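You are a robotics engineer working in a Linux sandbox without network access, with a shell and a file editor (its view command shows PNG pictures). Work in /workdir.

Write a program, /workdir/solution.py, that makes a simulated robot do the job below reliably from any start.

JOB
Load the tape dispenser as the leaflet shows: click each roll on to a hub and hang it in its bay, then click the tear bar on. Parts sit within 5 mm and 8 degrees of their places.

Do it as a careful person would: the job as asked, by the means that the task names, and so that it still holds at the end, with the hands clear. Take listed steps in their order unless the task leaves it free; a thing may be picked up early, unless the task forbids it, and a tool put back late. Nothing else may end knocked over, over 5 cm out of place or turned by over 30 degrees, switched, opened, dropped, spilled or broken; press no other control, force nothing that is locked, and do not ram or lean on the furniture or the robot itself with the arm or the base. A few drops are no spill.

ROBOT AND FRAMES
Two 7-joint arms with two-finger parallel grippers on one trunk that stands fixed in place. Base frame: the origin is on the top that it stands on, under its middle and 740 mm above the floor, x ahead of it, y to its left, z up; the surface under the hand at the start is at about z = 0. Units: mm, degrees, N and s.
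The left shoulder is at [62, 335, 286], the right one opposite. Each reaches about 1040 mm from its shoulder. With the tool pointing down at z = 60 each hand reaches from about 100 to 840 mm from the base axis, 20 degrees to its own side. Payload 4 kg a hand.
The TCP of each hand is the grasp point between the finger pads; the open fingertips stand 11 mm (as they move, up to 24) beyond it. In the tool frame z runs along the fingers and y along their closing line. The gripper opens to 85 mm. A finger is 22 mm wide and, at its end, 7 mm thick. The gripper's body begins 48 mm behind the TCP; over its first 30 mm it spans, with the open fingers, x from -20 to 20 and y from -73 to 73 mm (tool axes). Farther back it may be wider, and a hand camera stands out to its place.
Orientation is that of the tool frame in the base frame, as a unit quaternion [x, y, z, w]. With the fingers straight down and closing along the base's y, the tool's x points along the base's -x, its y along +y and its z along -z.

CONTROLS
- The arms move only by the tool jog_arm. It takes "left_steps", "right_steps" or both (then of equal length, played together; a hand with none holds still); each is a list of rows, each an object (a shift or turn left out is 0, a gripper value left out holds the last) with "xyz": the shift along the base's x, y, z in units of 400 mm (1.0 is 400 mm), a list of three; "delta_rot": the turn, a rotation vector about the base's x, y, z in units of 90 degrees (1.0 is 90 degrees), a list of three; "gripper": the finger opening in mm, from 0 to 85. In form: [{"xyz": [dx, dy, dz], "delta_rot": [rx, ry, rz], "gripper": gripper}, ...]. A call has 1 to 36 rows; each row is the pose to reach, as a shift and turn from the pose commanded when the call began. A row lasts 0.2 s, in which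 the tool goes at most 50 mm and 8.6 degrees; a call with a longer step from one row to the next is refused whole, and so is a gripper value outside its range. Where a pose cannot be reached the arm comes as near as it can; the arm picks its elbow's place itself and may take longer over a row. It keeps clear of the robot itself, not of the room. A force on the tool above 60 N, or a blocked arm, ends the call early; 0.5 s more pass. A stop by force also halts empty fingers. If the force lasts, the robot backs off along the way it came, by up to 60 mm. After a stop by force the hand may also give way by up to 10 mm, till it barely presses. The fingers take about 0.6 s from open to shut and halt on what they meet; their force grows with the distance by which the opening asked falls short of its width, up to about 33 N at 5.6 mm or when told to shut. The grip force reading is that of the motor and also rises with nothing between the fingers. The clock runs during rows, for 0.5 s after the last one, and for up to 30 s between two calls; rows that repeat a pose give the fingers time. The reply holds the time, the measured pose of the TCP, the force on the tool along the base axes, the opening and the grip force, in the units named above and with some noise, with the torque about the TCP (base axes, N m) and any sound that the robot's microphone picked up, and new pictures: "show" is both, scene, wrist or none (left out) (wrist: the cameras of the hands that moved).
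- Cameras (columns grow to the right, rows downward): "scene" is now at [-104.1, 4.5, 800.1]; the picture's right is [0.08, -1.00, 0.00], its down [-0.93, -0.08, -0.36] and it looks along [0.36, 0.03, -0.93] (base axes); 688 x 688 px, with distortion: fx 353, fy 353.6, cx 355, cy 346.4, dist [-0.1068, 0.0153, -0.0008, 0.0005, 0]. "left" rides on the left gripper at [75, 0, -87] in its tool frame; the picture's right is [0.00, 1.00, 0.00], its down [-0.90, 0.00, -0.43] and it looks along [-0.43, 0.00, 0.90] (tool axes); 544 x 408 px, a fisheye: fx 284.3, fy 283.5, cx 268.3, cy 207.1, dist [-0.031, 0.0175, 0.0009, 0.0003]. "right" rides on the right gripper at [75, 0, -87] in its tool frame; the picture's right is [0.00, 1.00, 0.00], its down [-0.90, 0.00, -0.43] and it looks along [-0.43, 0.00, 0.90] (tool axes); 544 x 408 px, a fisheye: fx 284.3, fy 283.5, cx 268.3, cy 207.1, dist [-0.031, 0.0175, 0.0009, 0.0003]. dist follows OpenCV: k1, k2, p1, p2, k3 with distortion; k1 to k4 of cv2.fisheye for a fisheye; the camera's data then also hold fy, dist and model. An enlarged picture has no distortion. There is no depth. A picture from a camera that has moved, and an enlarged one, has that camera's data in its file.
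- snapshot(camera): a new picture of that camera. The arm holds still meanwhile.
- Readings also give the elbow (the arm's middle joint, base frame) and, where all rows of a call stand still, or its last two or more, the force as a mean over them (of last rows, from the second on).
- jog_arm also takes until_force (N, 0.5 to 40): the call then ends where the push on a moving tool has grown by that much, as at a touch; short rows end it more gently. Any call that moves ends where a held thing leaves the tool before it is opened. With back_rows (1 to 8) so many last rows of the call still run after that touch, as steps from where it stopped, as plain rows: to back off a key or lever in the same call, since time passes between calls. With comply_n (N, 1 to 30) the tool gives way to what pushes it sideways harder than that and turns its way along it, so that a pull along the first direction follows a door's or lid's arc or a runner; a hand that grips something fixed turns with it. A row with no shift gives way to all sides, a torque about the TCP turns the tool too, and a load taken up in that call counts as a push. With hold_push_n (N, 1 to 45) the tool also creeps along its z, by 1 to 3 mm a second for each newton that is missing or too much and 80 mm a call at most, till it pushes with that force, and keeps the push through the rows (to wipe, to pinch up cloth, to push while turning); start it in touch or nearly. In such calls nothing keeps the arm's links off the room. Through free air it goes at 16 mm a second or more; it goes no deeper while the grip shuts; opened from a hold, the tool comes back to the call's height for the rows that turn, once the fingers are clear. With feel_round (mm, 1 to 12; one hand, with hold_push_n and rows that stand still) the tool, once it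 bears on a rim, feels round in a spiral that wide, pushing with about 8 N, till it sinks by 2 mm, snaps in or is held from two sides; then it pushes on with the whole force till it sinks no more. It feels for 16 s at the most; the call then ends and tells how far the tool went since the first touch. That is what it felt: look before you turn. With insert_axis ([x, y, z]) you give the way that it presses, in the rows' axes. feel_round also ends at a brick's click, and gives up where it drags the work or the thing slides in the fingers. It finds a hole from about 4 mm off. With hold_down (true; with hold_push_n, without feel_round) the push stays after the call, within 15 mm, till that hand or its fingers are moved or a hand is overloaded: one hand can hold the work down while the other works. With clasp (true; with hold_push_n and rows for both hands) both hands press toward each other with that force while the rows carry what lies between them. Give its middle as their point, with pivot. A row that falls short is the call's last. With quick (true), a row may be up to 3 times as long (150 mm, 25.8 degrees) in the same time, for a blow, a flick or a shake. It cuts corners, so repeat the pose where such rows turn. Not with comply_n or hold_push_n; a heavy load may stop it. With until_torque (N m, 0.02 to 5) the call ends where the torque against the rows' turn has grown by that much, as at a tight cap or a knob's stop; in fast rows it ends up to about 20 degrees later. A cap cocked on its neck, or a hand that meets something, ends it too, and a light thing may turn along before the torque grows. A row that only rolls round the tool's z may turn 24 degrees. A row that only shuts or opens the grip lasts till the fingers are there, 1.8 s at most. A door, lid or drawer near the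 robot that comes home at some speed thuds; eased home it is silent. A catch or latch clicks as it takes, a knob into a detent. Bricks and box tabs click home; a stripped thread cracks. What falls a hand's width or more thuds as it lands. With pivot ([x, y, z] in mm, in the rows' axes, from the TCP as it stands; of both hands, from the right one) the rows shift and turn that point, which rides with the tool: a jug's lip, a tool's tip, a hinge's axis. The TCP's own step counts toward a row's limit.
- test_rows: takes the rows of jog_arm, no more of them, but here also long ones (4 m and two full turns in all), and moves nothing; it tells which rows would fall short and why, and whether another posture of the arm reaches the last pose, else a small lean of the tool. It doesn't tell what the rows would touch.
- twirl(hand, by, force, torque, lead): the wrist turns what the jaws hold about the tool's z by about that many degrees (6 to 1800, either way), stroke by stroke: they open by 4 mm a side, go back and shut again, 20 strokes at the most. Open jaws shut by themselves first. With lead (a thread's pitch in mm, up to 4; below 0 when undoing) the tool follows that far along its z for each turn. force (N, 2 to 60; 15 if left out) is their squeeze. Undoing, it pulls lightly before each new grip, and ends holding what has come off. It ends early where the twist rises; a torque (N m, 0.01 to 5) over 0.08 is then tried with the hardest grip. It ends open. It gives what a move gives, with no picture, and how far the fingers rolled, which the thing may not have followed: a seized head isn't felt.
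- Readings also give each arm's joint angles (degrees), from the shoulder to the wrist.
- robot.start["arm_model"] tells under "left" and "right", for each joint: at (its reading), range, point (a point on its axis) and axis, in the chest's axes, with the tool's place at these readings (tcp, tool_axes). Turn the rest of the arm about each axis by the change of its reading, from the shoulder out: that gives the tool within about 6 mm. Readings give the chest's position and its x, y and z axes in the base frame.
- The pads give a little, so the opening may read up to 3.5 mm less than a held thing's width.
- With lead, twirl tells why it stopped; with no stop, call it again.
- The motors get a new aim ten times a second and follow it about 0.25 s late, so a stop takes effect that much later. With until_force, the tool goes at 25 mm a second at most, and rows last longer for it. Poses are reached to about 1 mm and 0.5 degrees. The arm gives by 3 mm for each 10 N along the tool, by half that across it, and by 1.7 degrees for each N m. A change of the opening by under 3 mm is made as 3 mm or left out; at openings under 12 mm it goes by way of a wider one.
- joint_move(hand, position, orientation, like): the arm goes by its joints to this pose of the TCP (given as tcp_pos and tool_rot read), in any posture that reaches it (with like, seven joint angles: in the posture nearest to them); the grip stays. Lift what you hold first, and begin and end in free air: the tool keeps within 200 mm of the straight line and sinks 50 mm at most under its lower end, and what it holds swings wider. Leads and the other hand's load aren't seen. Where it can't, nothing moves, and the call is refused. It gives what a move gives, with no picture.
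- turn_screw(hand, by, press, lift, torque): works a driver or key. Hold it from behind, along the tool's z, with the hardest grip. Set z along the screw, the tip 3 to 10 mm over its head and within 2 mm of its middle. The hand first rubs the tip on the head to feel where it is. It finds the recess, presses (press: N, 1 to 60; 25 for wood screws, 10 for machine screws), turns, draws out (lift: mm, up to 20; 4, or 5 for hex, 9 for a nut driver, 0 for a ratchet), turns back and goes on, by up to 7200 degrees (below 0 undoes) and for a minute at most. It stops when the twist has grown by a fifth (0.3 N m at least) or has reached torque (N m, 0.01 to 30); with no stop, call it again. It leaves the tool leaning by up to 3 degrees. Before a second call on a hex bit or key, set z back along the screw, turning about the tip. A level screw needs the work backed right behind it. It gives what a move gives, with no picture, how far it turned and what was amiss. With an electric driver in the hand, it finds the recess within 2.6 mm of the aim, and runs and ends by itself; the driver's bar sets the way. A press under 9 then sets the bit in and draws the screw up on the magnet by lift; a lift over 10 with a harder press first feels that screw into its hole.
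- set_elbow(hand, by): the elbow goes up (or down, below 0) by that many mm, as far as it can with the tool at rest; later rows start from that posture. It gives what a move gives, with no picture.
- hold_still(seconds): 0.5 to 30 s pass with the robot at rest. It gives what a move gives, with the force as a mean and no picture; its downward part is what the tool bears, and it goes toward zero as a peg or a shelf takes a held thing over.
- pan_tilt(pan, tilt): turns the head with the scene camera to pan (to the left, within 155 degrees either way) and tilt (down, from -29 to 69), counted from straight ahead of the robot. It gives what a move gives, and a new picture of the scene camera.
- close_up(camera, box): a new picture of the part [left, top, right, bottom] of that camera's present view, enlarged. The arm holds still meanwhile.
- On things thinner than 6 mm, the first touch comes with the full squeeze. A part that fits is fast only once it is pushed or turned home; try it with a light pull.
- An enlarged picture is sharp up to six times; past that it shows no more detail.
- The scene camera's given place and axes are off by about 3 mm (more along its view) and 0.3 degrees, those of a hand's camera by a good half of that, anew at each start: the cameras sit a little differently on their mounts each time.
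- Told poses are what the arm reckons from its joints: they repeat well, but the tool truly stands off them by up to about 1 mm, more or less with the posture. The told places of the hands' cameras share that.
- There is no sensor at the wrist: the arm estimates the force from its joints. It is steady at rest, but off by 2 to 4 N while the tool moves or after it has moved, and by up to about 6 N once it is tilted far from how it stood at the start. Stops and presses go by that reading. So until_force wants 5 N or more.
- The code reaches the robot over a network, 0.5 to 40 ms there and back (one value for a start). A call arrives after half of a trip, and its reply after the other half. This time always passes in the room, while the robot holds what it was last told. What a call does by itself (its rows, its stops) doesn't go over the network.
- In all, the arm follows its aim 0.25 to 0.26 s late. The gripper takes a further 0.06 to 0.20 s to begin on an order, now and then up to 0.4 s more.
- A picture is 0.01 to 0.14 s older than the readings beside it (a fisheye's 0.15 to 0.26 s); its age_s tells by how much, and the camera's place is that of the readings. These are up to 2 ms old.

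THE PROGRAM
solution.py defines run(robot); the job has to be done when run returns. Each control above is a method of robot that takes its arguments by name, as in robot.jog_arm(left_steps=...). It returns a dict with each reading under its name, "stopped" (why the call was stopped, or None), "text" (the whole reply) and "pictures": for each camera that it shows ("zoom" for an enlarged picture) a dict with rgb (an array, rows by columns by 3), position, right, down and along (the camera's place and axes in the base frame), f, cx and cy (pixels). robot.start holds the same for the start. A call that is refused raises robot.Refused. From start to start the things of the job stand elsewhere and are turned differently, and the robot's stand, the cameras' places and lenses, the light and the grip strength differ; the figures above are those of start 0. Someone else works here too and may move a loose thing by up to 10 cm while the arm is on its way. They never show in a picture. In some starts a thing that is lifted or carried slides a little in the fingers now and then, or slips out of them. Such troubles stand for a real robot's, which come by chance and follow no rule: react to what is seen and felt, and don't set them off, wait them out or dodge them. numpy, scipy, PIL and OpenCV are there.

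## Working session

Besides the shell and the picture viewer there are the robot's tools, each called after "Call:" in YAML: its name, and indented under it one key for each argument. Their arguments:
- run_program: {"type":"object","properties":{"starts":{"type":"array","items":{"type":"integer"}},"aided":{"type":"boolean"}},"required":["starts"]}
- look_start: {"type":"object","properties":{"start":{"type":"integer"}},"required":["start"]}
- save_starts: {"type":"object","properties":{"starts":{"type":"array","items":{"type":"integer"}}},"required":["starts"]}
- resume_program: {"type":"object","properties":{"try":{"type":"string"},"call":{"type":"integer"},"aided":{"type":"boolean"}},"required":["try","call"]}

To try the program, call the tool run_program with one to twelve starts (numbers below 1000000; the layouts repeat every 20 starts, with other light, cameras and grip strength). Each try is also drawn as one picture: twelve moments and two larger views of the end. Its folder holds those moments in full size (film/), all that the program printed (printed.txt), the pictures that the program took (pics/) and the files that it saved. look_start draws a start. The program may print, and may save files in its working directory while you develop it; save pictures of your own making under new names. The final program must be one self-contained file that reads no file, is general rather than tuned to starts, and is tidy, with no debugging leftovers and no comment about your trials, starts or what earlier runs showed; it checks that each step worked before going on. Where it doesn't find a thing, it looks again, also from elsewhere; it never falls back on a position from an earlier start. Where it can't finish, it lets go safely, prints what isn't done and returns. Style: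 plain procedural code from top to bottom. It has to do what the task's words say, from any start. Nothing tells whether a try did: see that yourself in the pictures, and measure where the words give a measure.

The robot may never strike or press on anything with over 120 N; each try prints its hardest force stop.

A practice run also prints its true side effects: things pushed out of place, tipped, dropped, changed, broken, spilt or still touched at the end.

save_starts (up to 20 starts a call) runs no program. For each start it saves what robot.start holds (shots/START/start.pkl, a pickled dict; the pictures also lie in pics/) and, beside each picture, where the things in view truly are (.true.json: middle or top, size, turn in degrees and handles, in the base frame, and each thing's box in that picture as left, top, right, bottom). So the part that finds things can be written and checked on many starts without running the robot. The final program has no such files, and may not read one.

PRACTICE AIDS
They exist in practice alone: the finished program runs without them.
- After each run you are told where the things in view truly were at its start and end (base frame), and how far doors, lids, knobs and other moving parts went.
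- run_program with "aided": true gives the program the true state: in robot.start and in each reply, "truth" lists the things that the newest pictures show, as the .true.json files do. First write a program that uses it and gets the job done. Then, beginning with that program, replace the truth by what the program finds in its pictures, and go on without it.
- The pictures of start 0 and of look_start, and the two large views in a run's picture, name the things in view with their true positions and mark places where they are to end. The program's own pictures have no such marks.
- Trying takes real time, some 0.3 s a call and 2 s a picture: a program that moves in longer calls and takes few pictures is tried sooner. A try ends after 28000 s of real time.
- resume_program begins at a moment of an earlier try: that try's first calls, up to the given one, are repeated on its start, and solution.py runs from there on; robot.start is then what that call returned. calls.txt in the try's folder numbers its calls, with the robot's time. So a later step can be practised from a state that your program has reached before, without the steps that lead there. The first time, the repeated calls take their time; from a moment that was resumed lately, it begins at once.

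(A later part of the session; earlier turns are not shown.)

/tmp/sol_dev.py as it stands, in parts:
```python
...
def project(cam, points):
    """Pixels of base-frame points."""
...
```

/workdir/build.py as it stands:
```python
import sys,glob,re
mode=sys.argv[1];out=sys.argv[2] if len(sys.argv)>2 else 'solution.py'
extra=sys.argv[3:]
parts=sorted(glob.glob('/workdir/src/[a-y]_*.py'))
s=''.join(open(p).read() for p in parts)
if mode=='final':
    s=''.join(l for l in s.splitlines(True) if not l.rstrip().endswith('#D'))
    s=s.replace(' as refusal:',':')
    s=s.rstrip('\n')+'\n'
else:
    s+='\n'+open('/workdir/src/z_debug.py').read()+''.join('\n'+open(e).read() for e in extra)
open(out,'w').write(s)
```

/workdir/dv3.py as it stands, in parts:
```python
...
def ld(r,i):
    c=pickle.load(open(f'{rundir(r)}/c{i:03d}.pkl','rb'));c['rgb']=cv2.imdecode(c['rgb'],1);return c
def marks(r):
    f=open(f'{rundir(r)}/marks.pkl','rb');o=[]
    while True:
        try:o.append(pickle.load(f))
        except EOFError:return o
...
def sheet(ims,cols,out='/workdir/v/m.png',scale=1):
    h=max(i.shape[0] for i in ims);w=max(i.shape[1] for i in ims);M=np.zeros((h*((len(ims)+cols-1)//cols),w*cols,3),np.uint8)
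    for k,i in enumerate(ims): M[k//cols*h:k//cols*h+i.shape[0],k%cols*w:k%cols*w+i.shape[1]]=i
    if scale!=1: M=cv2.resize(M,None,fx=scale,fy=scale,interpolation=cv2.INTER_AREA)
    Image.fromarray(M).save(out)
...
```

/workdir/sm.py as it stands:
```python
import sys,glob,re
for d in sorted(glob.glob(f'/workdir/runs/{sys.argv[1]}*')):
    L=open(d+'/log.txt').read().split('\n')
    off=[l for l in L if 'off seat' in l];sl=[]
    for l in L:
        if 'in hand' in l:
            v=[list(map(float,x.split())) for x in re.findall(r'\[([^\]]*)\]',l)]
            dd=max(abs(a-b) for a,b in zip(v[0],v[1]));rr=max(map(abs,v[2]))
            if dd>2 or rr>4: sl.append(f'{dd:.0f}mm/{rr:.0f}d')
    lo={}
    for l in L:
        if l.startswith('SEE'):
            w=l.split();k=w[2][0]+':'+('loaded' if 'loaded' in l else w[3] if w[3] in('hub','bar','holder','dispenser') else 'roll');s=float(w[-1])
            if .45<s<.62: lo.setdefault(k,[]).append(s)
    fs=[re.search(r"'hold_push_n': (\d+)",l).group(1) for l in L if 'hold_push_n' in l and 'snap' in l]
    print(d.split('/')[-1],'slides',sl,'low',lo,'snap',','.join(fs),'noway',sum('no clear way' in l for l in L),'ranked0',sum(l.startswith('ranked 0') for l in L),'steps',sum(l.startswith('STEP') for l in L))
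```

Call:
run_program:
  starts: [43,46,48,50,52,33,34,35,36,37]

```text
start 43: the program ran to its end; ended at 682 s after 542 calls; force stops 0; side effects: none; picture: runs/017_start43/film.png
truly, at the start (base frame, mm): tape dispenser middle [419.0, 114.0, 27.0], turned -96.0 degrees; tape hub middle [165.0, 198.0, 19.0], turned 55.0 degrees; tape hub middle [466.0, 295.0, 19.0], turned 156.0 degrees; tape hub middle [489.0, -93.0, 19.0], turned -154.0 degrees; tape hub middle [176.0, -24.0, 19.0], turned 172.0 degrees; tape hub middle [330.0, -108.0, 19.0], turned 140.0 degrees; pink starry tape roll middle [154.0, 81.0, 10.0], turned 103.0 degrees; yellow starry tape roll middle [259.0, 406.0, 10.0], turned 85.0 degrees; green starry tape roll middle [379.0, 308.0, 10.0], turned -81.0 degrees; blue starry tape roll middle [520.0, -170.0, 10.0], turned -119.0 degrees; black starry tape roll middle [174.0, 309.0, 10.0], turned -93.0 degrees; copper tear bar middle [290.0, -185.0, 6.0], turned -169.0 degrees; letter e block middle [479.0, -252.0, 12.0], turned -92.0 degrees; tape leaflet middle [633.0, 132.0, 133.0], turned -90.0 degrees; letter r block middle [417.0, -252.0, 12.0], turned -90.0 degrees; figure one block middle [479.0, -315.0, 12.0], turned -100.0 degrees
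truly, at the end (base frame, mm): tape dispenser middle [419.0, 114.0, 27.0], turned -96.0 degrees; tape hub middle [437.0, 155.0, 45.0], turned -6.0 degrees; tape hub middle [428.0, 71.0, 45.0], turned -6.0 degrees; tape hub middle [423.0, 29.0, 45.0], turned -6.0 degrees; tape hub middle [443.0, 196.0, 45.0], turned -6.0 degrees; tape hub middle [433.0, 113.0, 45.0], turned -6.0 degrees; pink starry tape roll middle [442.0, 195.0, 45.0], turned -6.0 degrees; yellow starry tape roll middle [437.0, 154.0, 45.0], turned -6.0 degrees; green starry tape roll middle [433.0, 112.0, 45.0], turned 173.0 degrees; blue starry tape roll middle [428.0, 70.0, 45.0], turned 174.0 degrees; black starry tape roll middle [423.0, 28.0, 45.0], turned -6.0 degrees; copper tear bar middle [379.0, 119.0, 40.0], turned 84.0 degrees; red tape gun middle [309.0, 651.0, 29.0], turned 10.0 degrees; type leaflet middle [624.0, -470.0, 133.0], turned -90.0 degrees; letter j block middle [417.0, -315.0, 12.0], turned -90.0 degrees; letter n block middle [355.0, -315.0, 12.0], turned -88.0 degrees
truly, parts that move: brown carton right wall turns from 90 (shut) to 0 (open) degrees: 2 at the start, 2 to 2 on the way, 2 at the end; brown carton right top flap turns from 90 (shut) to 0 (open) degrees: -0 at the start, -0 to -0 on the way, -0 at the end
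The dispenser is loaded.

start 46: the program ran to its end; ended at 717 s after 532 calls; force stops 0; side effects: none; picture: runs/017_start46/film.png
truly, at the start (base frame, mm): tape dispenser middle [448.0, 153.0, 27.0], turned -88.0 degrees; tape hub middle [162.0, 198.0, 19.0], turned 139.0 degrees; tape hub middle [441.0, 325.0, 19.0], turned 0.0 degrees; tape hub middle [190.0, 82.0, 19.0], turned -154.0 degrees; tape hub middle [223.0, 281.0, 19.0], turned 14.0 degrees; tape hub middle [261.0, -125.0, 19.0], turned -173.0 degrees; pink starry tape roll middle [105.0, 60.0, 10.0], turned 116.0 degrees; yellow starry tape roll middle [179.0, 434.0, 10.0], turned 89.0 degrees; green starry tape roll middle [510.0, 445.0, 10.0], turned -98.0 degrees; blue starry tape roll middle [364.0, -12.0, 10.0], turned -153.0 degrees; black starry tape roll middle [402.0, 412.0, 10.0], turned 150.0 degrees; copper tear bar middle [372.0, -70.0, 6.0], turned 0.0 degrees; red line lock middle [355.0, -202.0, 10.0], turned -90.0 degrees; letter r block middle [417.0, -202.0, 12.0], turned -90.0 degrees; tape leaflet middle [623.0, 161.0, 133.0], turned -91.0 degrees; red line lock middle [293.0, -202.0, 10.0], turned -90.0 degrees
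truly, at the end (base frame, mm): tape dispenser middle [448.0, 153.0, 27.0], turned -88.0 degrees; tape hub middle [462.0, 154.0, 45.0], turned 2.0 degrees; tape hub middle [466.0, 70.0, 45.0], turned 2.0 degrees; tape hub middle [461.0, 195.0, 45.0], turned -178.0 degrees; tape hub middle [459.0, 239.0, 45.0], turned 2.0 degrees; tape hub middle [464.0, 112.0, 45.0], turned 2.0 degrees; pink starry tape roll middle [459.0, 238.0, 45.0], turned -178.0 degrees; yellow starry tape roll middle [461.0, 194.0, 45.0], turned 2.0 degrees; green starry tape roll middle [462.0, 153.0, 45.0], turned -178.0 degrees; blue starry tape roll middle [464.0, 111.0, 45.0], turned -177.0 degrees; black starry tape roll middle [466.0, 68.0, 45.0], turned 2.0 degrees; copper tear bar middle [408.0, 152.0, 40.0], turned -87.0 degrees; type leaflet middle [624.0, -420.0, 133.0], turned -90.0 degrees; red tape gun middle [309.0, 701.0, 29.0], turned 10.0 degrees; iron type frame middle [375.0, -420.0, 9.0], turned -90.0 degrees; letter j block middle [417.0, -265.0, 12.0], turned -90.0 degrees
The dispenser is loaded.

start 48: the program ran to its end; ended at 710 s after 532 calls; force stops 0; side effects: none; picture: runs/017_start48/film.png
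truly, at the start (base frame, mm): tape dispenser middle [385.0, 76.0, 27.0], turned -92.0 degrees; tape hub middle [281.0, 136.0, 19.0], turned 176.0 degrees; tape hub middle [253.0, 360.0, 19.0], turned 13.0 degrees; tape hub middle [192.0, -159.0, 19.0], turned -128.0 degrees; tape hub middle [133.0, -84.0, 19.0], turned -173.0 degrees; tape hub middle [273.0, -132.0, 19.0], turned 117.0 degrees; pink starry tape roll middle [287.0, -52.0, 10.0], turned -93.0 degrees; yellow starry tape roll middle [91.0, 172.0, 10.0], turned 164.0 degrees; green starry tape roll middle [421.0, 370.0, 10.0], turned -64.0 degrees; blue starry tape roll middle [126.0, 13.0, 10.0], turned -45.0 degrees; black starry tape roll middle [358.0, 287.0, 10.0], turned -32.0 degrees; copper tear bar middle [311.0, -163.0, 6.0], turned 31.0 degrees; letter e block middle [429.0, -252.0, 12.0], turned -92.0 degrees; letter r block middle [367.0, -252.0, 12.0], turned -90.0 degrees; figure one block middle [429.0, -315.0, 12.0], turned -100.0 degrees; letter j block middle [367.0, -315.0, 12.0], turned -90.0 degrees
truly, at the end (base frame, mm): tape dispenser middle [385.0, 76.0, 27.0], turned -92.0 degrees; tape hub middle [401.0, 159.0, 45.0], turned -2.0 degrees; tape hub middle [400.0, 76.0, 45.0], turned 178.0 degrees; tape hub middle [396.0, -8.0, 45.0], turned 178.0 degrees; tape hub middle [401.0, 118.0, 45.0], turned -2.0 degrees; tape hub middle [398.0, 34.0, 45.0], turned -2.0 degrees; pink starry tape roll middle [401.0, 158.0, 45.0], turned -2.0 degrees; yellow starry tape roll middle [401.0, 117.0, 45.0], turned 178.0 degrees; green starry tape roll middle [400.0, 75.0, 45.0], turned 178.0 degrees; blue starry tape roll middle [398.0, 32.0, 45.0], turned 178.0 degrees; black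 starry tape roll middle [396.0, -10.0, 45.0], turned 179.0 degrees; copper tear bar middle [345.0, 77.0, 40.0], turned 88.0 degrees; type leaflet middle [574.0, -470.0, 133.0], turned -90.0 degrees; red tape gun middle [259.0, 651.0, 29.0], turned 10.0 degrees; figure one block middle [429.0, -315.0, 12.0], turned -100.0 degrees; letter j block middle [367.0, -315.0, 12.0], turned -90.0 degrees
truly, parts that move: brown carton right wall turns from 90 (shut) to 0 (open) degrees: 2 at the start, 2 to 2 on the way, 2 at the end; brown carton right top flap turns from 90 (shut) to 0 (open) degrees: -0 at the start, -0 to -0 on the way, -0 at the end
The dispenser is loaded.

start 50: the program ran to its end; ended at 782 s after 578 calls; force stops 0; side effects: none; picture: runs/017_start50/film.png
truly, at the start (base frame, mm): tape dispenser middle [412.0, 320.0, 27.0], turned -91.0 degrees; tape hub middle [142.0, 415.0, 19.0], turned 18.0 degrees; tape hub middle [231.0, 555.0, 19.0], turned 158.0 degrees; tape hub middle [311.0, 509.0, 19.0], turned 48.0 degrees; tape hub middle [203.0, 52.0, 19.0], turned -61.0 degrees; tape hub middle [224.0, 352.0, 18.0], turned 100.0 degrees; pink starry tape roll middle [397.0, 136.0, 10.0], turned -62.0 degrees; yellow starry tape roll middle [135.0, 583.0, 10.0], turned 75.0 degrees; green starry tape roll middle [386.0, 642.0, 10.0], turned -110.0 degrees; blue starry tape roll middle [163.0, 230.0, 10.0], turned 93.0 degrees; black starry tape roll middle [382.0, 523.0, 10.0], turned 169.0 degrees; copper tear bar middle [419.0, 52.0, 6.0], turned 4.0 degrees; red line lock middle [355.0, -52.0, 10.0], turned -90.0 degrees; letter r block middle [417.0, -52.0, 12.0], turned -90.0 degrees; red line lock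 middle [293.0, -52.0, 10.0], turned -90.0 degrees; letter e block middle [479.0, -52.0, 12.0], turned -92.0 degrees
truly, at the end (base frame, mm): tape dispenser middle [412.0, 320.0, 27.0], turned -91.0 degrees; tape hub middle [426.0, 278.0, 45.0], turned 179.0 degrees; tape hub middle [425.0, 235.0, 45.0], turned 179.0 degrees; tape hub middle [427.0, 361.0, 45.0], turned 179.0 degrees; tape hub middle [426.0, 320.0, 45.0], turned 179.0 degrees; tape hub middle [428.0, 404.0, 45.0], turned 179.0 degrees; pink starry tape roll middle [428.0, 403.0, 45.0], turned -1.0 degrees; yellow starry tape roll middle [427.0, 360.0, 45.0], turned -1.0 degrees; green starry tape roll middle [426.0, 319.0, 45.0], turned 179.0 degrees; blue starry tape roll middle [426.0, 277.0, 45.0], turned -1.0 degrees; black starry tape roll middle [425.0, 234.0, 45.0], turned 179.0 degrees; copper tear bar middle [372.0, 320.0, 40.0], turned 89.0 degrees; type leaflet middle [624.0, -270.0, 133.0], turned -90.0 degrees; iron type frame middle [375.0, -270.0, 9.0], turned -90.0 degrees; red tape gun middle [309.0, 851.0, 29.0], turned 10.0 degrees; letter o block middle [235.0, -210.0, 12.0], turned -85.0 degrees
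The dispenser is loaded.

start 52: the program ran to its end; ended at 740 s after 565 calls; force stops 0; side effects: none; picture: runs/017_start52/film.png
truly, at the start (base frame, mm): tape dispenser middle [449.0, 15.0, 27.0], turned -90.0 degrees; tape hub middle [249.0, 249.0, 19.0], turned 3.0 degrees; tape hub middle [356.0, 264.0, 19.0], turned 45.0 degrees; tape hub middle [358.0, -10.0, 19.0], turned 172.0 degrees; tape hub middle [347.0, -155.0, 19.0], turned 47.0 degrees; tape hub middle [484.0, -261.0, 19.0], turned 63.0 degrees; pink starry tape roll middle [425.0, -184.0, 10.0], turned 109.0 degrees; yellow starry tape roll middle [350.0, 143.0, 10.0], turned 148.0 degrees; green starry tape roll middle [349.0, 65.0, 10.0], turned -74.0 degrees; blue starry tape roll middle [153.0, -13.0, 10.0], turned 91.0 degrees; black starry tape roll middle [143.0, 178.0, 10.0], turned -110.0 degrees; copper tear bar middle [206.0, -261.0, 6.0], turned -2.0 degrees; letter e block middle [479.0, -352.0, 12.0], turned -92.0 degrees; letter r block middle [417.0, -352.0, 12.0], turned -90.0 degrees; figure one block middle [479.0, -415.0, 12.0], turned -100.0 degrees; red line lock middle [355.0, -352.0, 10.0], turned -90.0 degrees
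truly, at the end (base frame, mm): tape dispenser middle [449.0, 15.0, 27.0], turned -90.0 degrees; tape hub middle [463.0, 15.0, 45.0], turned 0.0 degrees; tape hub middle [463.0, -28.0, 45.0], turned -180.0 degrees; tape hub middle [463.0, 57.0, 45.0], turned -180.0 degrees; tape hub middle [463.0, 100.0, 45.0], turned -180.0 degrees; tape hub middle [463.0, -69.0, 45.0], turned -180.0 degrees; pink starry tape roll middle [463.0, 98.0, 45.0], turned 0.0 degrees; yellow starry tape roll middle [463.0, 56.0, 45.0], turned -180.0 degrees; green starry tape roll middle [463.0, 14.0, 45.0], turned 0.0 degrees; blue starry tape roll middle [463.0, -29.0, 45.0], turned 180.0 degrees; black starry tape roll middle [463.0, -70.0, 45.0], turned 0.0 degrees; copper tear bar middle [409.0, 15.0, 40.0], turned -90.0 degrees; red tape gun middle [309.0, 551.0, 29.0], turned 10.0 degrees; letter j block middle [417.0, -415.0, 12.0], turned -90.0 degrees; letter r block middle [417.0, -352.0, 12.0], turned -90.0 degrees; letter n block middle [355.0, -415.0, 12.0], turned -88.0 degrees
truly, parts that move: brown carton right wall turns from 90 (shut) to 0 (open) degrees: 2 at the start, 2 to 2 on the way, 2 at the end; brown carton back wall turns from 90 (shut) to 0 (open) degrees: 178 at the start, 178 to 178 on the way, 178 at the end; brown carton right bottom flap turns from 90 (shut) to 0 (open) degrees: -0 at the start, -0 to -0 on the way, -0 at the end
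Looking again, as the hub slipped out of the fingers.
The dispenser is loaded.

start 33: the program ran to its end; ended at 719 s after 552 calls; force stops 0; side effects: none; picture: runs/017_start33/film.png
truly, at the start (base frame, mm): tape dispenser middle [388.0, 89.0, 27.0], turned -90.0 degrees; tape hub middle [198.0, 284.0, 19.0], turned -53.0 degrees; tape hub middle [297.0, 102.0, 19.0], turned 72.0 degrees; tape hub middle [208.0, -158.0, 19.0], turned 136.0 degrees; tape hub middle [92.0, 72.0, 19.0], turned 141.0 degrees; tape hub middle [139.0, -93.0, 19.0], turned 53.0 degrees; pink starry tape roll middle [377.0, -127.0, 10.0], turned 26.0 degrees; yellow starry tape roll middle [80.0, 222.0, 10.0], turned 63.0 degrees; green starry tape roll middle [336.0, 251.0, 10.0], turned -14.0 degrees; blue starry tape roll middle [298.0, -96.0, 10.0], turned -83.0 degrees; black starry tape roll middle [257.0, 397.0, 10.0], turned -80.0 degrees; copper tear bar middle [357.0, -231.0, 6.0], turned -20.0 degrees; tape leaflet middle [577.0, 52.0, 133.0], turned -90.0 degrees; letter e block middle [429.0, -302.0, 12.0], turned -92.0 degrees; hub holder middle [215.0, 70.0, 8.0], turned -90.0 degrees; letter r block middle [367.0, -302.0, 12.0], turned -90.0 degrees
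truly, at the end (base frame, mm): tape dispenser middle [388.0, 89.0, 27.0], turned -90.0 degrees; tape hub middle [402.0, 89.0, 45.0], turned -180.0 degrees; tape hub middle [401.0, 131.0, 45.0], turned 180.0 degrees; tape hub middle [402.0, 47.0, 45.0], turned 180.0 degrees; tape hub middle [401.0, 6.0, 45.0], turned 0.0 degrees; tape hub middle [401.0, 174.0, 45.0], turned 0.0 degrees; pink starry tape roll middle [401.0, 173.0, 45.0], turned 0.0 degrees; yellow starry tape roll middle [401.0, 130.0, 45.0], turned -180.0 degrees; green starry tape roll middle [402.0, 88.0, 45.0], turned -180.0 degrees; blue starry tape roll middle [402.0, 45.0, 45.0], turned 180.0 degrees; black starry tape roll middle [401.0, 5.0, 45.0], turned 180.0 degrees; copper tear bar middle [348.0, 89.0, 40.0], turned 90.0 degrees; red tape gun middle [259.0, 601.0, 29.0], turned 10.0 degrees; type leaflet middle [574.0, -520.0, 133.0], turned -90.0 degrees; figure one block middle [429.0, -365.0, 12.0], turned -100.0 degrees; letter j block middle [367.0, -365.0, 12.0], turned -90.0 degrees
truly, parts that move: brown carton back wall turns from 90 (shut) to 0 (open) degrees: 178 at the start, 178 to 178 on the way, 178 at the end; brown carton back top flap turns from 90 (shut) to 0 (open) degrees: 0 at the start, 0 to 0 on the way, 0 at the end
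Looking again, as the blue is not where it was.
The dispenser is loaded.

start 34: the program ran to its end; ended at 766 s after 552 calls; force stops 0; side effects: none; picture: runs/017_start34/film.png
truly, at the start (base frame, mm): tape dispenser middle [317.0, 90.0, 27.0], turned -94.0 degrees; tape hub middle [446.0, 357.0, 19.0], turned 152.0 degrees; tape hub middle [267.0, -137.0, 19.0], turned 155.0 degrees; tape hub middle [282.0, -244.0, 18.0], turned 32.0 degrees; tape hub middle [125.0, 119.0, 19.0], turned 18.0 degrees; tape hub middle [152.0, 207.0, 19.0], turned 19.0 degrees; pink starry tape roll middle [149.0, -149.0, 10.0], turned 38.0 degrees; yellow starry tape roll middle [231.0, 305.0, 10.0], turned 130.0 degrees; green starry tape roll middle [403.0, 249.0, 10.0], turned -94.0 degrees; blue starry tape roll middle [364.0, -86.0, 10.0], turned -129.0 degrees; black starry tape roll middle [25.0, 232.0, 10.0], turned 76.0 degrees; copper tear bar middle [219.0, -217.0, 6.0], turned -178.0 degrees; tape leaflet middle [579.0, 51.0, 133.0], turned -89.0 degrees; letter r block middle [367.0, -302.0, 12.0], turned -90.0 degrees; letter e block middle [429.0, -302.0, 12.0], turned -92.0 degrees; red line lock middle [305.0, -302.0, 10.0], turned -90.0 degrees
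truly, at the end (base frame, mm): tape dispenser middle [317.0, 90.0, 27.0], turned -94.0 degrees; tape hub middle [325.0, 5.0, 45.0], turned 176.0 degrees; tape hub middle [333.0, 130.0, 45.0], turned 176.0 degrees; tape hub middle [327.0, 46.0, 45.0], turned -4.0 degrees; tape hub middle [330.0, 89.0, 45.0], turned 176.0 degrees; tape hub middle [336.0, 173.0, 45.0], turned 176.0 degrees; pink starry tape roll middle [336.0, 172.0, 45.0], turned 176.0 degrees; yellow starry tape roll middle [333.0, 129.0, 45.0], turned 176.0 degrees; green starry tape roll middle [330.0, 88.0, 45.0], turned 176.0 degrees; blue starry tape roll middle [327.0, 45.0, 45.0], turned 176.0 degrees; black starry tape roll middle [324.0, 4.0, 45.0], turned 176.0 degrees; copper tear bar middle [277.0, 93.0, 40.0], turned -94.0 degrees; red tape gun middle [259.0, 601.0, 29.0], turned 10.0 degrees; type leaflet middle [574.0, -520.0, 133.0], turned -90.0 degrees; figure one block middle [429.0, -365.0, 12.0], turned -100.0 degrees; letter j block middle [367.0, -365.0, 12.0], turned -90.0 degrees
truly, parts that move: brown carton back wall turns from 90 (shut) to 0 (open) degrees: 178 at the start, 178 to 178 on the way, 178 at the end; brown carton back top flap turns from 90 (shut) to 0 (open) degrees: 0 at the start, 0 to 0 on the way, 0 at the end
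The dispenser is loaded.

start 35: the program ran to its end; ended at 705 s after 524 calls; force stops 0; side effects: none; picture: runs/017_start35/film.png
truly, at the start (base frame, mm): tape dispenser middle [445.0, 13.0, 27.0], turned -84.0 degrees; tape hub middle [298.0, 96.0, 26.0], turned 78.0 degrees; tape hub middle [132.0, -149.0, 19.0], turned -62.0 degrees; tape hub middle [255.0, -191.0, 19.0], turned 140.0 degrees; tape hub middle [332.0, -86.0, 19.0], turned -171.0 degrees; tape hub middle [196.0, 30.0, 19.0], turned 132.0 degrees; pink starry tape roll middle [337.0, -255.0, 10.0], turned 46.0 degrees; yellow starry tape roll middle [72.0, 188.0, 10.0], turned 13.0 degrees; green starry tape roll middle [357.0, 306.0, 10.0], turned 131.0 degrees; blue starry tape roll middle [414.0, -159.0, 10.0], turned -58.0 degrees; black starry tape roll middle [379.0, 203.0, 10.0], turned -103.0 degrees; copper tear bar middle [118.0, 28.0, 6.0], turned 108.0 degrees; tape leaflet middle [624.0, -19.0, 133.0], turned -90.0 degrees; letter r block middle [417.0, -352.0, 12.0], turned -90.0 degrees; letter j block middle [417.0, -415.0, 12.0], turned -90.0 degrees; red line lock middle [355.0, -352.0, 10.0], turned -90.0 degrees
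truly, at the end (base frame, mm): tape dispenser middle [445.0, 13.0, 27.0], turned -84.0 degrees; tape hub middle [449.0, 99.0, 45.0], turned 6.0 degrees; tape hub middle [468.0, -69.0, 45.0], turned -174.0 degrees; tape hub middle [464.0, -28.0, 45.0], turned 6.0 degrees; tape hub middle [454.0, 56.0, 45.0], turned 6.0 degrees; tape hub middle [459.0, 15.0, 45.0], turned -174.0 degrees; pink starry tape roll middle [449.0, 98.0, 45.0], turned 6.0 degrees; yellow starry tape roll middle [454.0, 55.0, 45.0], turned -174.0 degrees; green starry tape roll middle [459.0, 14.0, 45.0], turned 6.0 degrees; blue starry tape roll middle [464.0, -29.0, 45.0], turned -174.0 degrees; black starry tape roll middle [468.0, -70.0, 45.0], turned 6.0 degrees; copper tear bar middle [405.0, 9.0, 40.0], turned -84.0 degrees; red tape gun middle [309.0, 551.0, 29.0], turned 10.0 degrees; letter j block middle [417.0, -415.0, 12.0], turned -90.0 degrees; letter r block middle [417.0, -352.0, 12.0], turned -90.0 degrees; letter n block middle [355.0, -415.0, 12.0], turned -88.0 degrees
truly, parts that move: brown carton right bottom flap turns from 90 (shut) to 0 (open) degrees: -0 at the start, -0 to -0 on the way, -0 at the end; brown carton back wall turns from 90 (shut) to 0 (open) degrees: 178 at the start, 178 to 178 on the way, 178 at the end; brown carton back bottom flap turns from 90 (shut) to 0 (open) degrees: 0 at the start, 0 to 0 on the way, 0 at the end; brown carton back top flap turns from 90 (shut) to 0 (open) degrees: 0 at the start, 0 to 0 on the way, 0 at the end
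The dispenser is loaded.

start 36: the program ran to its end; ended at 707 s after 549 calls; force stops 0; side effects: none; picture: runs/017_start36/film.png
truly, at the start (base frame, mm): tape dispenser middle [375.0, 116.0, 27.0], turned -92.0 degrees; tape hub middle [170.0, 84.0, 19.0], turned -33.0 degrees; tape hub middle [168.0, 204.0, 19.0], turned 130.0 degrees; tape hub middle [372.0, 415.0, 19.0], turned -152.0 degrees; tape hub middle [152.0, 284.0, 19.0], turned -3.0 degrees; tape hub middle [156.0, -27.0, 19.0], turned -144.0 degrees; pink starry tape roll middle [445.0, -48.0, 10.0], turned 153.0 degrees; yellow starry tape roll middle [253.0, 367.0, 10.0], turned -154.0 degrees; green starry tape roll middle [387.0, 345.0, 10.0], turned -16.0 degrees; blue starry tape roll middle [527.0, -144.0, 10.0], turned -31.0 degrees; black starry tape roll middle [476.0, 426.0, 10.0], turned -19.0 degrees; copper tear bar middle [298.0, -115.0, 6.0], turned 0.0 degrees; letter e block middle [479.0, -252.0, 12.0], turned -92.0 degrees; letter r block middle [417.0, -252.0, 12.0], turned -90.0 degrees; tape leaflet middle [618.0, 121.0, 133.0], turned -90.0 degrees; red line lock middle [355.0, -252.0, 10.0], turned -90.0 degrees
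truly, at the end (base frame, mm): tape dispenser middle [375.0, 116.0, 27.0], turned -92.0 degrees; tape hub middle [392.0, 200.0, 45.0], turned 178.0 degrees; tape hub middle [391.0, 157.0, 45.0], turned 178.0 degrees; tape hub middle [386.0, 32.0, 45.0], turned 178.0 degrees; tape hub middle [388.0, 74.0, 45.0], turned 177.0 degrees; tape hub middle [390.0, 116.0, 45.0], turned 178.0 degrees; pink starry tape roll middle [392.0, 198.0, 45.0], turned 178.0 degrees; yellow starry tape roll middle [391.0, 156.0, 45.0], turned 178.0 degrees; green starry tape roll middle [390.0, 115.0, 45.0], turned -2.0 degrees; blue starry tape roll middle [388.0, 72.0, 45.0], turned -3.0 degrees; black starry tape roll middle [386.0, 31.0, 45.0], turned 178.0 degrees; copper tear bar middle [335.0, 118.0, 40.0], turned 87.0 degrees; red tape gun middle [309.0, 651.0, 29.0], turned 10.0 degrees; type leaflet middle [624.0, -470.0, 133.0], turned -90.0 degrees; letter j block middle [417.0, -315.0, 12.0], turned -90.0 degrees; letter n block middle [355.0, -315.0, 12.0], turned -88.0 degrees
truly, parts that move: brown carton right wall turns from 90 (shut) to 0 (open) degrees: 2 at the start, 2 to 2 on the way, 2 at the end; brown carton right top flap turns from 90 (shut) to 0 (open) degrees: -0 at the start, -0 to -0 on the way, -0 at the end
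The dispenser is loaded.

start 37: the program ran to its end; ended at 680 s after 525 calls; force stops 0; side effects: none; picture: runs/017_start37/film.png
truly, at the start (base frame, mm): tape dispenser middle [456.0, 35.0, 27.0], turned -93.0 degrees; tape hub middle [142.0, 203.0, 19.0], turned 55.0 degrees; tape hub middle [358.0, 197.0, 19.0], turned 16.0 degrees; tape hub middle [199.0, 314.0, 19.0], turned -164.0 degrees; tape hub middle [161.0, -157.0, 19.0], turned 122.0 degrees; tape hub middle [341.0, 95.0, 19.0], turned 73.0 degrees; pink starry tape roll middle [437.0, -293.0, 10.0], turned 18.0 degrees; yellow starry tape roll middle [184.0, -6.0, 10.0], turned -155.0 degrees; green starry tape roll middle [343.0, 282.0, 10.0], turned -165.0 degrees; blue starry tape roll middle [349.0, -286.0, 10.0], turned -48.0 degrees; black starry tape roll middle [166.0, 121.0, 10.0], turned -117.0 degrees; copper tear bar middle [386.0, -194.0, 6.0], turned -13.0 degrees; tape leaflet middle [624.0, 20.0, 133.0], turned -90.0 degrees; hub holder middle [265.0, 20.0, 8.0], turned -90.0 degrees; letter e block middle [479.0, -352.0, 12.0], turned -92.0 degrees; letter r block middle [417.0, -352.0, 12.0], turned -90.0 degrees
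truly, at the end (base frame, mm): tape dispenser middle [456.0, 35.0, 27.0], turned -93.0 degrees; tape hub middle [468.0, -8.0, 45.0], turned 177.0 degrees; tape hub middle [473.0, 76.0, 45.0], turned 177.0 degrees; tape hub middle [465.0, -50.0, 45.0], turned -3.0 degrees; tape hub middle [469.0, 34.0, 45.0], turned -3.0 degrees; tape hub middle [475.0, 118.0, 45.0], turned 177.0 degrees; pink starry tape roll middle [475.0, 117.0, 45.0], turned 177.0 degrees; yellow starry tape roll middle [473.0, 75.0, 45.0], turned -3.0 degrees; green starry tape roll middle [469.0, 33.0, 45.0], turned -3.0 degrees; blue starry tape roll middle [468.0, -9.0, 45.0], turned -3.0 degrees; black starry tape roll middle [465.0, -51.0, 45.0], turned -3.0 degrees; copper tear bar middle [416.0, 37.0, 40.0], turned -93.0 degrees; red tape gun middle [309.0, 551.0, 29.0], turned 10.0 degrees; letter j block middle [417.0, -415.0, 12.0], turned -90.0 degrees; letter r block middle [417.0, -352.0, 12.0], turned -90.0 degrees; letter n block middle [355.0, -415.0, 12.0], turned -88.0 degrees
truly, parts that move: brown carton right wall turns from 90 (shut) to 0 (open) degrees: 2 at the start, 2 to 2 on the way, 2 at the end; brown carton back wall turns from 90 (shut) to 0 (open) degrees: 178 at the start, 178 to 178 on the way, 178 at the end
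The dispenser is loaded.
```

```bash
cd /workdir && cp -r src src_v1 && python3 build.py final final_v1.py; python3 sm.py 017; grep -B9 -A0 "SETBACK" runs/017_start52/log.txt | cut -c1-260; grep -A45 "SETBACK" runs/017_start52/log.txt | grep -E "hub" | head -8 | cut -c1-120; cat > t8.py <<'EOF'
exec(open('dv3.py').read().split("if __name__")[0])
ims=[]
for run in sorted(glob.glob('runs/01[567]*')):
    run=os.path.basename(run);n=int(run.split('start')[1])%20
    if n in [i[0] for i in ims]:continue
    c=ld(run,3);m=marks(run)[0];x,y=project(c,np.array([600,m[3][0][1],120.])).astype(int)
    ims.append((n,cv2.resize(c['rgb'][y-65:y+75,max(0,x-100):max(0,x-100)+200],None,fx=1.3,fy=1.3,interpolation=cv2.INTER_CUBIC)))
print([i[0] for i in ims]);sheet([i[1] for i in ims],6)
EOF
python3 t8.py
```

```text
017_start33 slides [] low {} snap 18,26,18,18,26,18 noway 2 ranked0 0 steps 39
017_start34 slides [] low {'c:loaded': [0.51]} snap 18,18,18,18,18,26 noway 0 ranked0 0 steps 38
017_start35 slides ['4mm/0d'] low {'c:hub': [0.61], 'l:loaded': [0.58, 0.57]} snap 18,26,26,26,18,18 noway 1 ranked0 0 steps 38
017_start36 slides [] low {'c:loaded': [0.61]} snap 26,26,18,26,26,18 noway 2 ranked0 0 steps 38
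017_start37 slides [] low {} snap 26,26,18,26,18,18 noway 1 ranked0 0 steps 38
017_start43 slides [] low {} snap 26,26,18,26,26,26 noway 1 ranked0 0 steps 38
017_start46 slides [] low {'c:loaded': [0.49, 0.61]} snap 18,18,18,26,18,26 noway 0 ranked0 0 steps 38
017_start48 slides ['4mm/0d'] low {} snap 18,18,26,18,26,18 noway 2 ranked0 0 steps 38
017_start50 slides [] low {} snap 18,18,18,26,26,26 noway 4 ranked0 0 steps 38
017_start52 slides ['4mm/0d'] low {'l:loaded': [0.55], 'c:hub': [0.5], 'c:loaded': [0.6]} snap 18,18,18,26,26,18 noway 0 ranked0 0 steps 40
    493.4 jog_a r [484.8, -262.0, 47.8] [-90.0, -0.2, -0.2] F [1.2, -1.3, -0.4] g 29.3   
    494.8 jog_a r [484.6, -261.4, 95.8] [-89.9, -0.2, -0.2] F [1.3, -0.5, -1.0] g 29.3   
SEE 100 held hub [ 484.7 -261.4   78.3] tilt 0.3 toward 163 yaw -0.1 share 0.78
   in hand [ 0.04  0.07 17.39] -> [ 0.03  0.11 17.46] [-0.33  0.16  0.02]
STEP black held hub
ranked 336 [(12.1, 'right', 51), (12.1, 'right', 52), (12.1, 'right', 53)] [ 27.  39. -49. 109.  39.  50.  39.]
    496.7 joint r [433.1, -146.2, 164.1] [-74.9, -0.4, -1.4] F [1.3, -1.1, -0.6] g 29.3 j [2, 30, -35, 102, 20, 56, 60] like [1, 30, -36, 102, 20, 56, 60]   
    497.9 joint r [358.1, -51.4, 163.9] [-59.5, -0.3, -1.4] F [0.6, -2.3, 0.4] g 29.3 j [12, 31, -45, 104, 26, 57, 53] like [12, 32, -46, 103, 26, 58, 52]   
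    499.8 joint r [265.5, 20.0, 103.3] [-44.9, -0.1, -0.6] F [1.5, -1.4, -1.1] g 0.0 j [27, 39, -48, 109, 38, 50, 40] like [27, 39, -49, 109, 39, 50, 39]  stopped (right hand): the held thing left the tool; the commanded pose is now the measured one stopped (r
SETBACK 499.8 the hub slipped out of the fingers
SETBACK 499.8 the hub slipped out of the fingers
SEE 110 confirm hub [276.   20.1  18.5] tilt 6.9 toward -58 yaw 0.2 share 0.39
SEE 111 confirm hub [ 41.5 392.9  15.7] tilt 94.9 toward -25 yaw 78.7 share 0.25
SEE 112 confirm hub [ 41.  353.5  18.1] tilt 26.0 toward 129 yaw 1.7 share 0.19
SEE 113 confirm hub [ 525.1 -373.4   21.5] tilt 52.5 toward -0 yaw -0.1 share 0.38
SEE 114 confirm hub [  25.6 -307.9   16. ] tilt 89.6 toward 19 yaw -70.2 share 0.26
SEE 115 confirm hub [546.5 200.3  19.6] tilt 9.9 toward 152 yaw 0.8 share 0.14
SEE 116 confirm hub [ 548.9 -194.6   19. ] tilt 12.4 toward 158 yaw 0.4 share 0.21
[0, 2, 4, 1, 3, 5, 6, 7, 8, 9, 10, 11, 12, 13, 14, 15, 16, 17]
```

View /workdir/v/m.png

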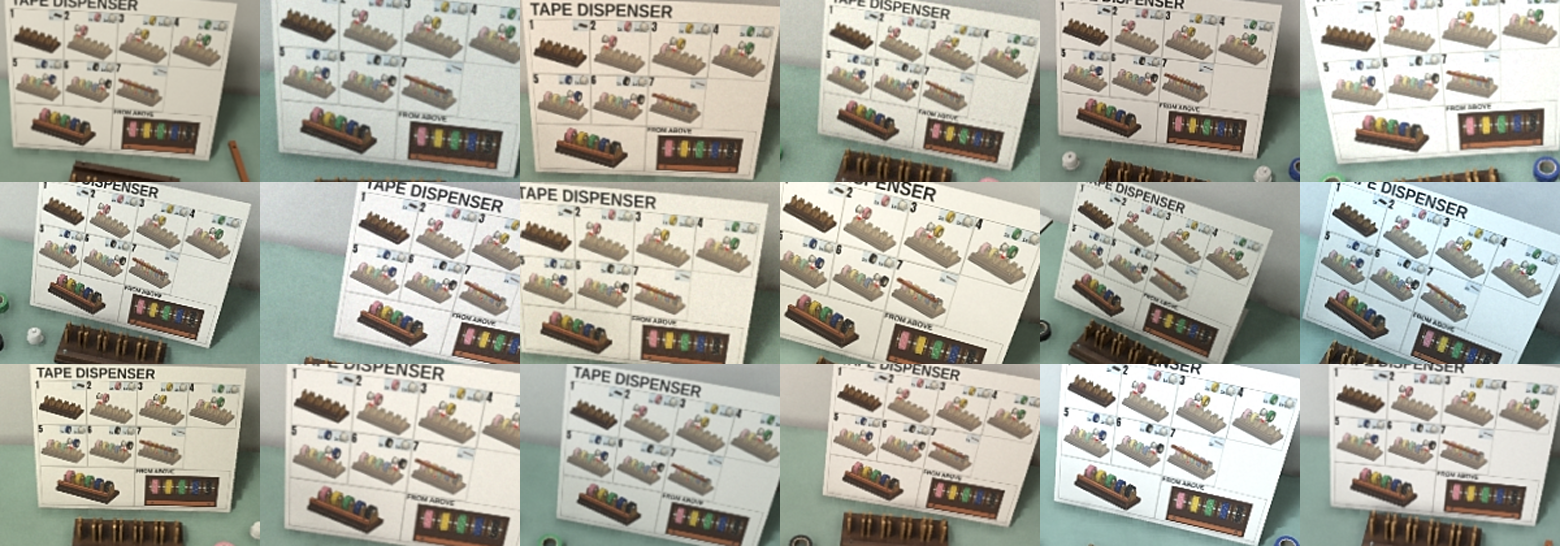

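```bash
cd /workdir && awk '/SETBACK/{f=1} f' runs/017_start52/log.txt | grep -E "hub|STEP|ranked" | sed -n '10,32p' | cut -c1-130; grep -B1 -A1 "locate.*loaded.*share 0.5" runs/017_start35/log.txt runs/017_start52/log.txt -h | grep -v jog | cut -c1-140; python3 dv3.py 017_start52 4 0.5 110 113 118 119 120 121 122 123
```

```text
SEE 119 confirm hub [ 84.5 368.9  20.8] tilt 53.6 toward -119 yaw -10.5 share 0.2
SEE 120 confirm hub [-15.6  41.4  17.6] tilt 90.8 toward -175 yaw 160.8 share 0.29
SEE 121 confirm hub [100.5 347.6  20.9] tilt 57.2 toward -165 yaw -15.2 share 0.25
ranked 9 [(3.6, 'left', 0), (3.6, 'left', 1), (3.8, 'left', 0)] [-65.  -4. -34. 121.  -2.  62.  33.]
SEE 123 confirm hub [261.7  -3.6  17.4] tilt 24.1 toward -16 yaw -0.5 share 0.43
SEE 124 confirm hub [ 98.  358.4  22. ] tilt 52.4 toward -139 yaw -13.8 share 0.23
ranked 18 [(4.0, 'right', 2), (4.1, 'left', 1), (4.2, 'left', 1)] [ 70.  15.  18. 100.  -5.  65. -21.]
SEE 126 confirm hub [268.5  18.9  32.5] tilt 26.3 toward -22 yaw 4.5 share 0.84
   hub [268.8  19.   33.8] tilt 26.3 toward -22 yaw 4.5
STEP black held None
ranked 279 [(24.1, 'right', 58), (24.5, 'right', 59), (24.6, 'right', 58)] [ 56.  31.   8. 106. -19.  50. -63.]
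SEE 127 locate hub [268.7  19.8  33.5] tilt 26.1 toward -21 yaw 4.5 share 0.84
SEE 128 locate hub [268.6  19.7  33.3] tilt 26.2 toward -21 yaw 4.5 share 0.93
SEE 129 held hub [268.3  19.6  92.9] tilt 26.1 toward -21 yaw 4.4 share 0.83
STEP black held hub
ranked 310 [(12.0, 'right', 49), (12.0, 'right', 50), (12.0, 'right', 48)] [ 90.  30.  26. 115.   3.  36. -85.]
SEE 131 held hub [265.3  20.3  49.5] tilt 0.2 toward 128 yaw 14.8 share 0.77
SEE 132 locate hub [265.3  20.5  26.3] tilt 0.2 toward 12 yaw 15.3 share 0.87
STEP black held None
ranked 411 [(20.3, 'right', 33), (20.4, 'right', 32), (20.5, 'right', 66)] [ 74.  38.   3. 100. -25.  38. -98.]
STEP black held black
ranked 69 [(8.6, 'right', 22), (8.6, 'right', 0), (8.6, 'right', 23)] [  50.   24.    1.  120.  -26.   30. -102.]
SEE 136 locate hub [265.6  21.   26.5] tilt 0.1 toward -47 yaw 15.3 share 0.84
SEE 99 locate blue loaded [463.7 -27.5  45.4] tilt 93.3 toward -84 yaw -173.4 share 0.58
   off seat [-0.24  0.83 -1.52] 3.51
--
SEE 119 locate black loaded [467.8 -68.2  44.4] tilt 94.3 toward -84 yaw -84.3 share 0.57
   off seat [-0.89  1.4  -2.46] 4.37
--
SEE 97 locate blue loaded [463.4 -28.1  44.8] tilt 94.1 toward -90 yaw -176.2 share 0.55
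   off seat [ 0.18  0.92 -0.48] 4.14
```

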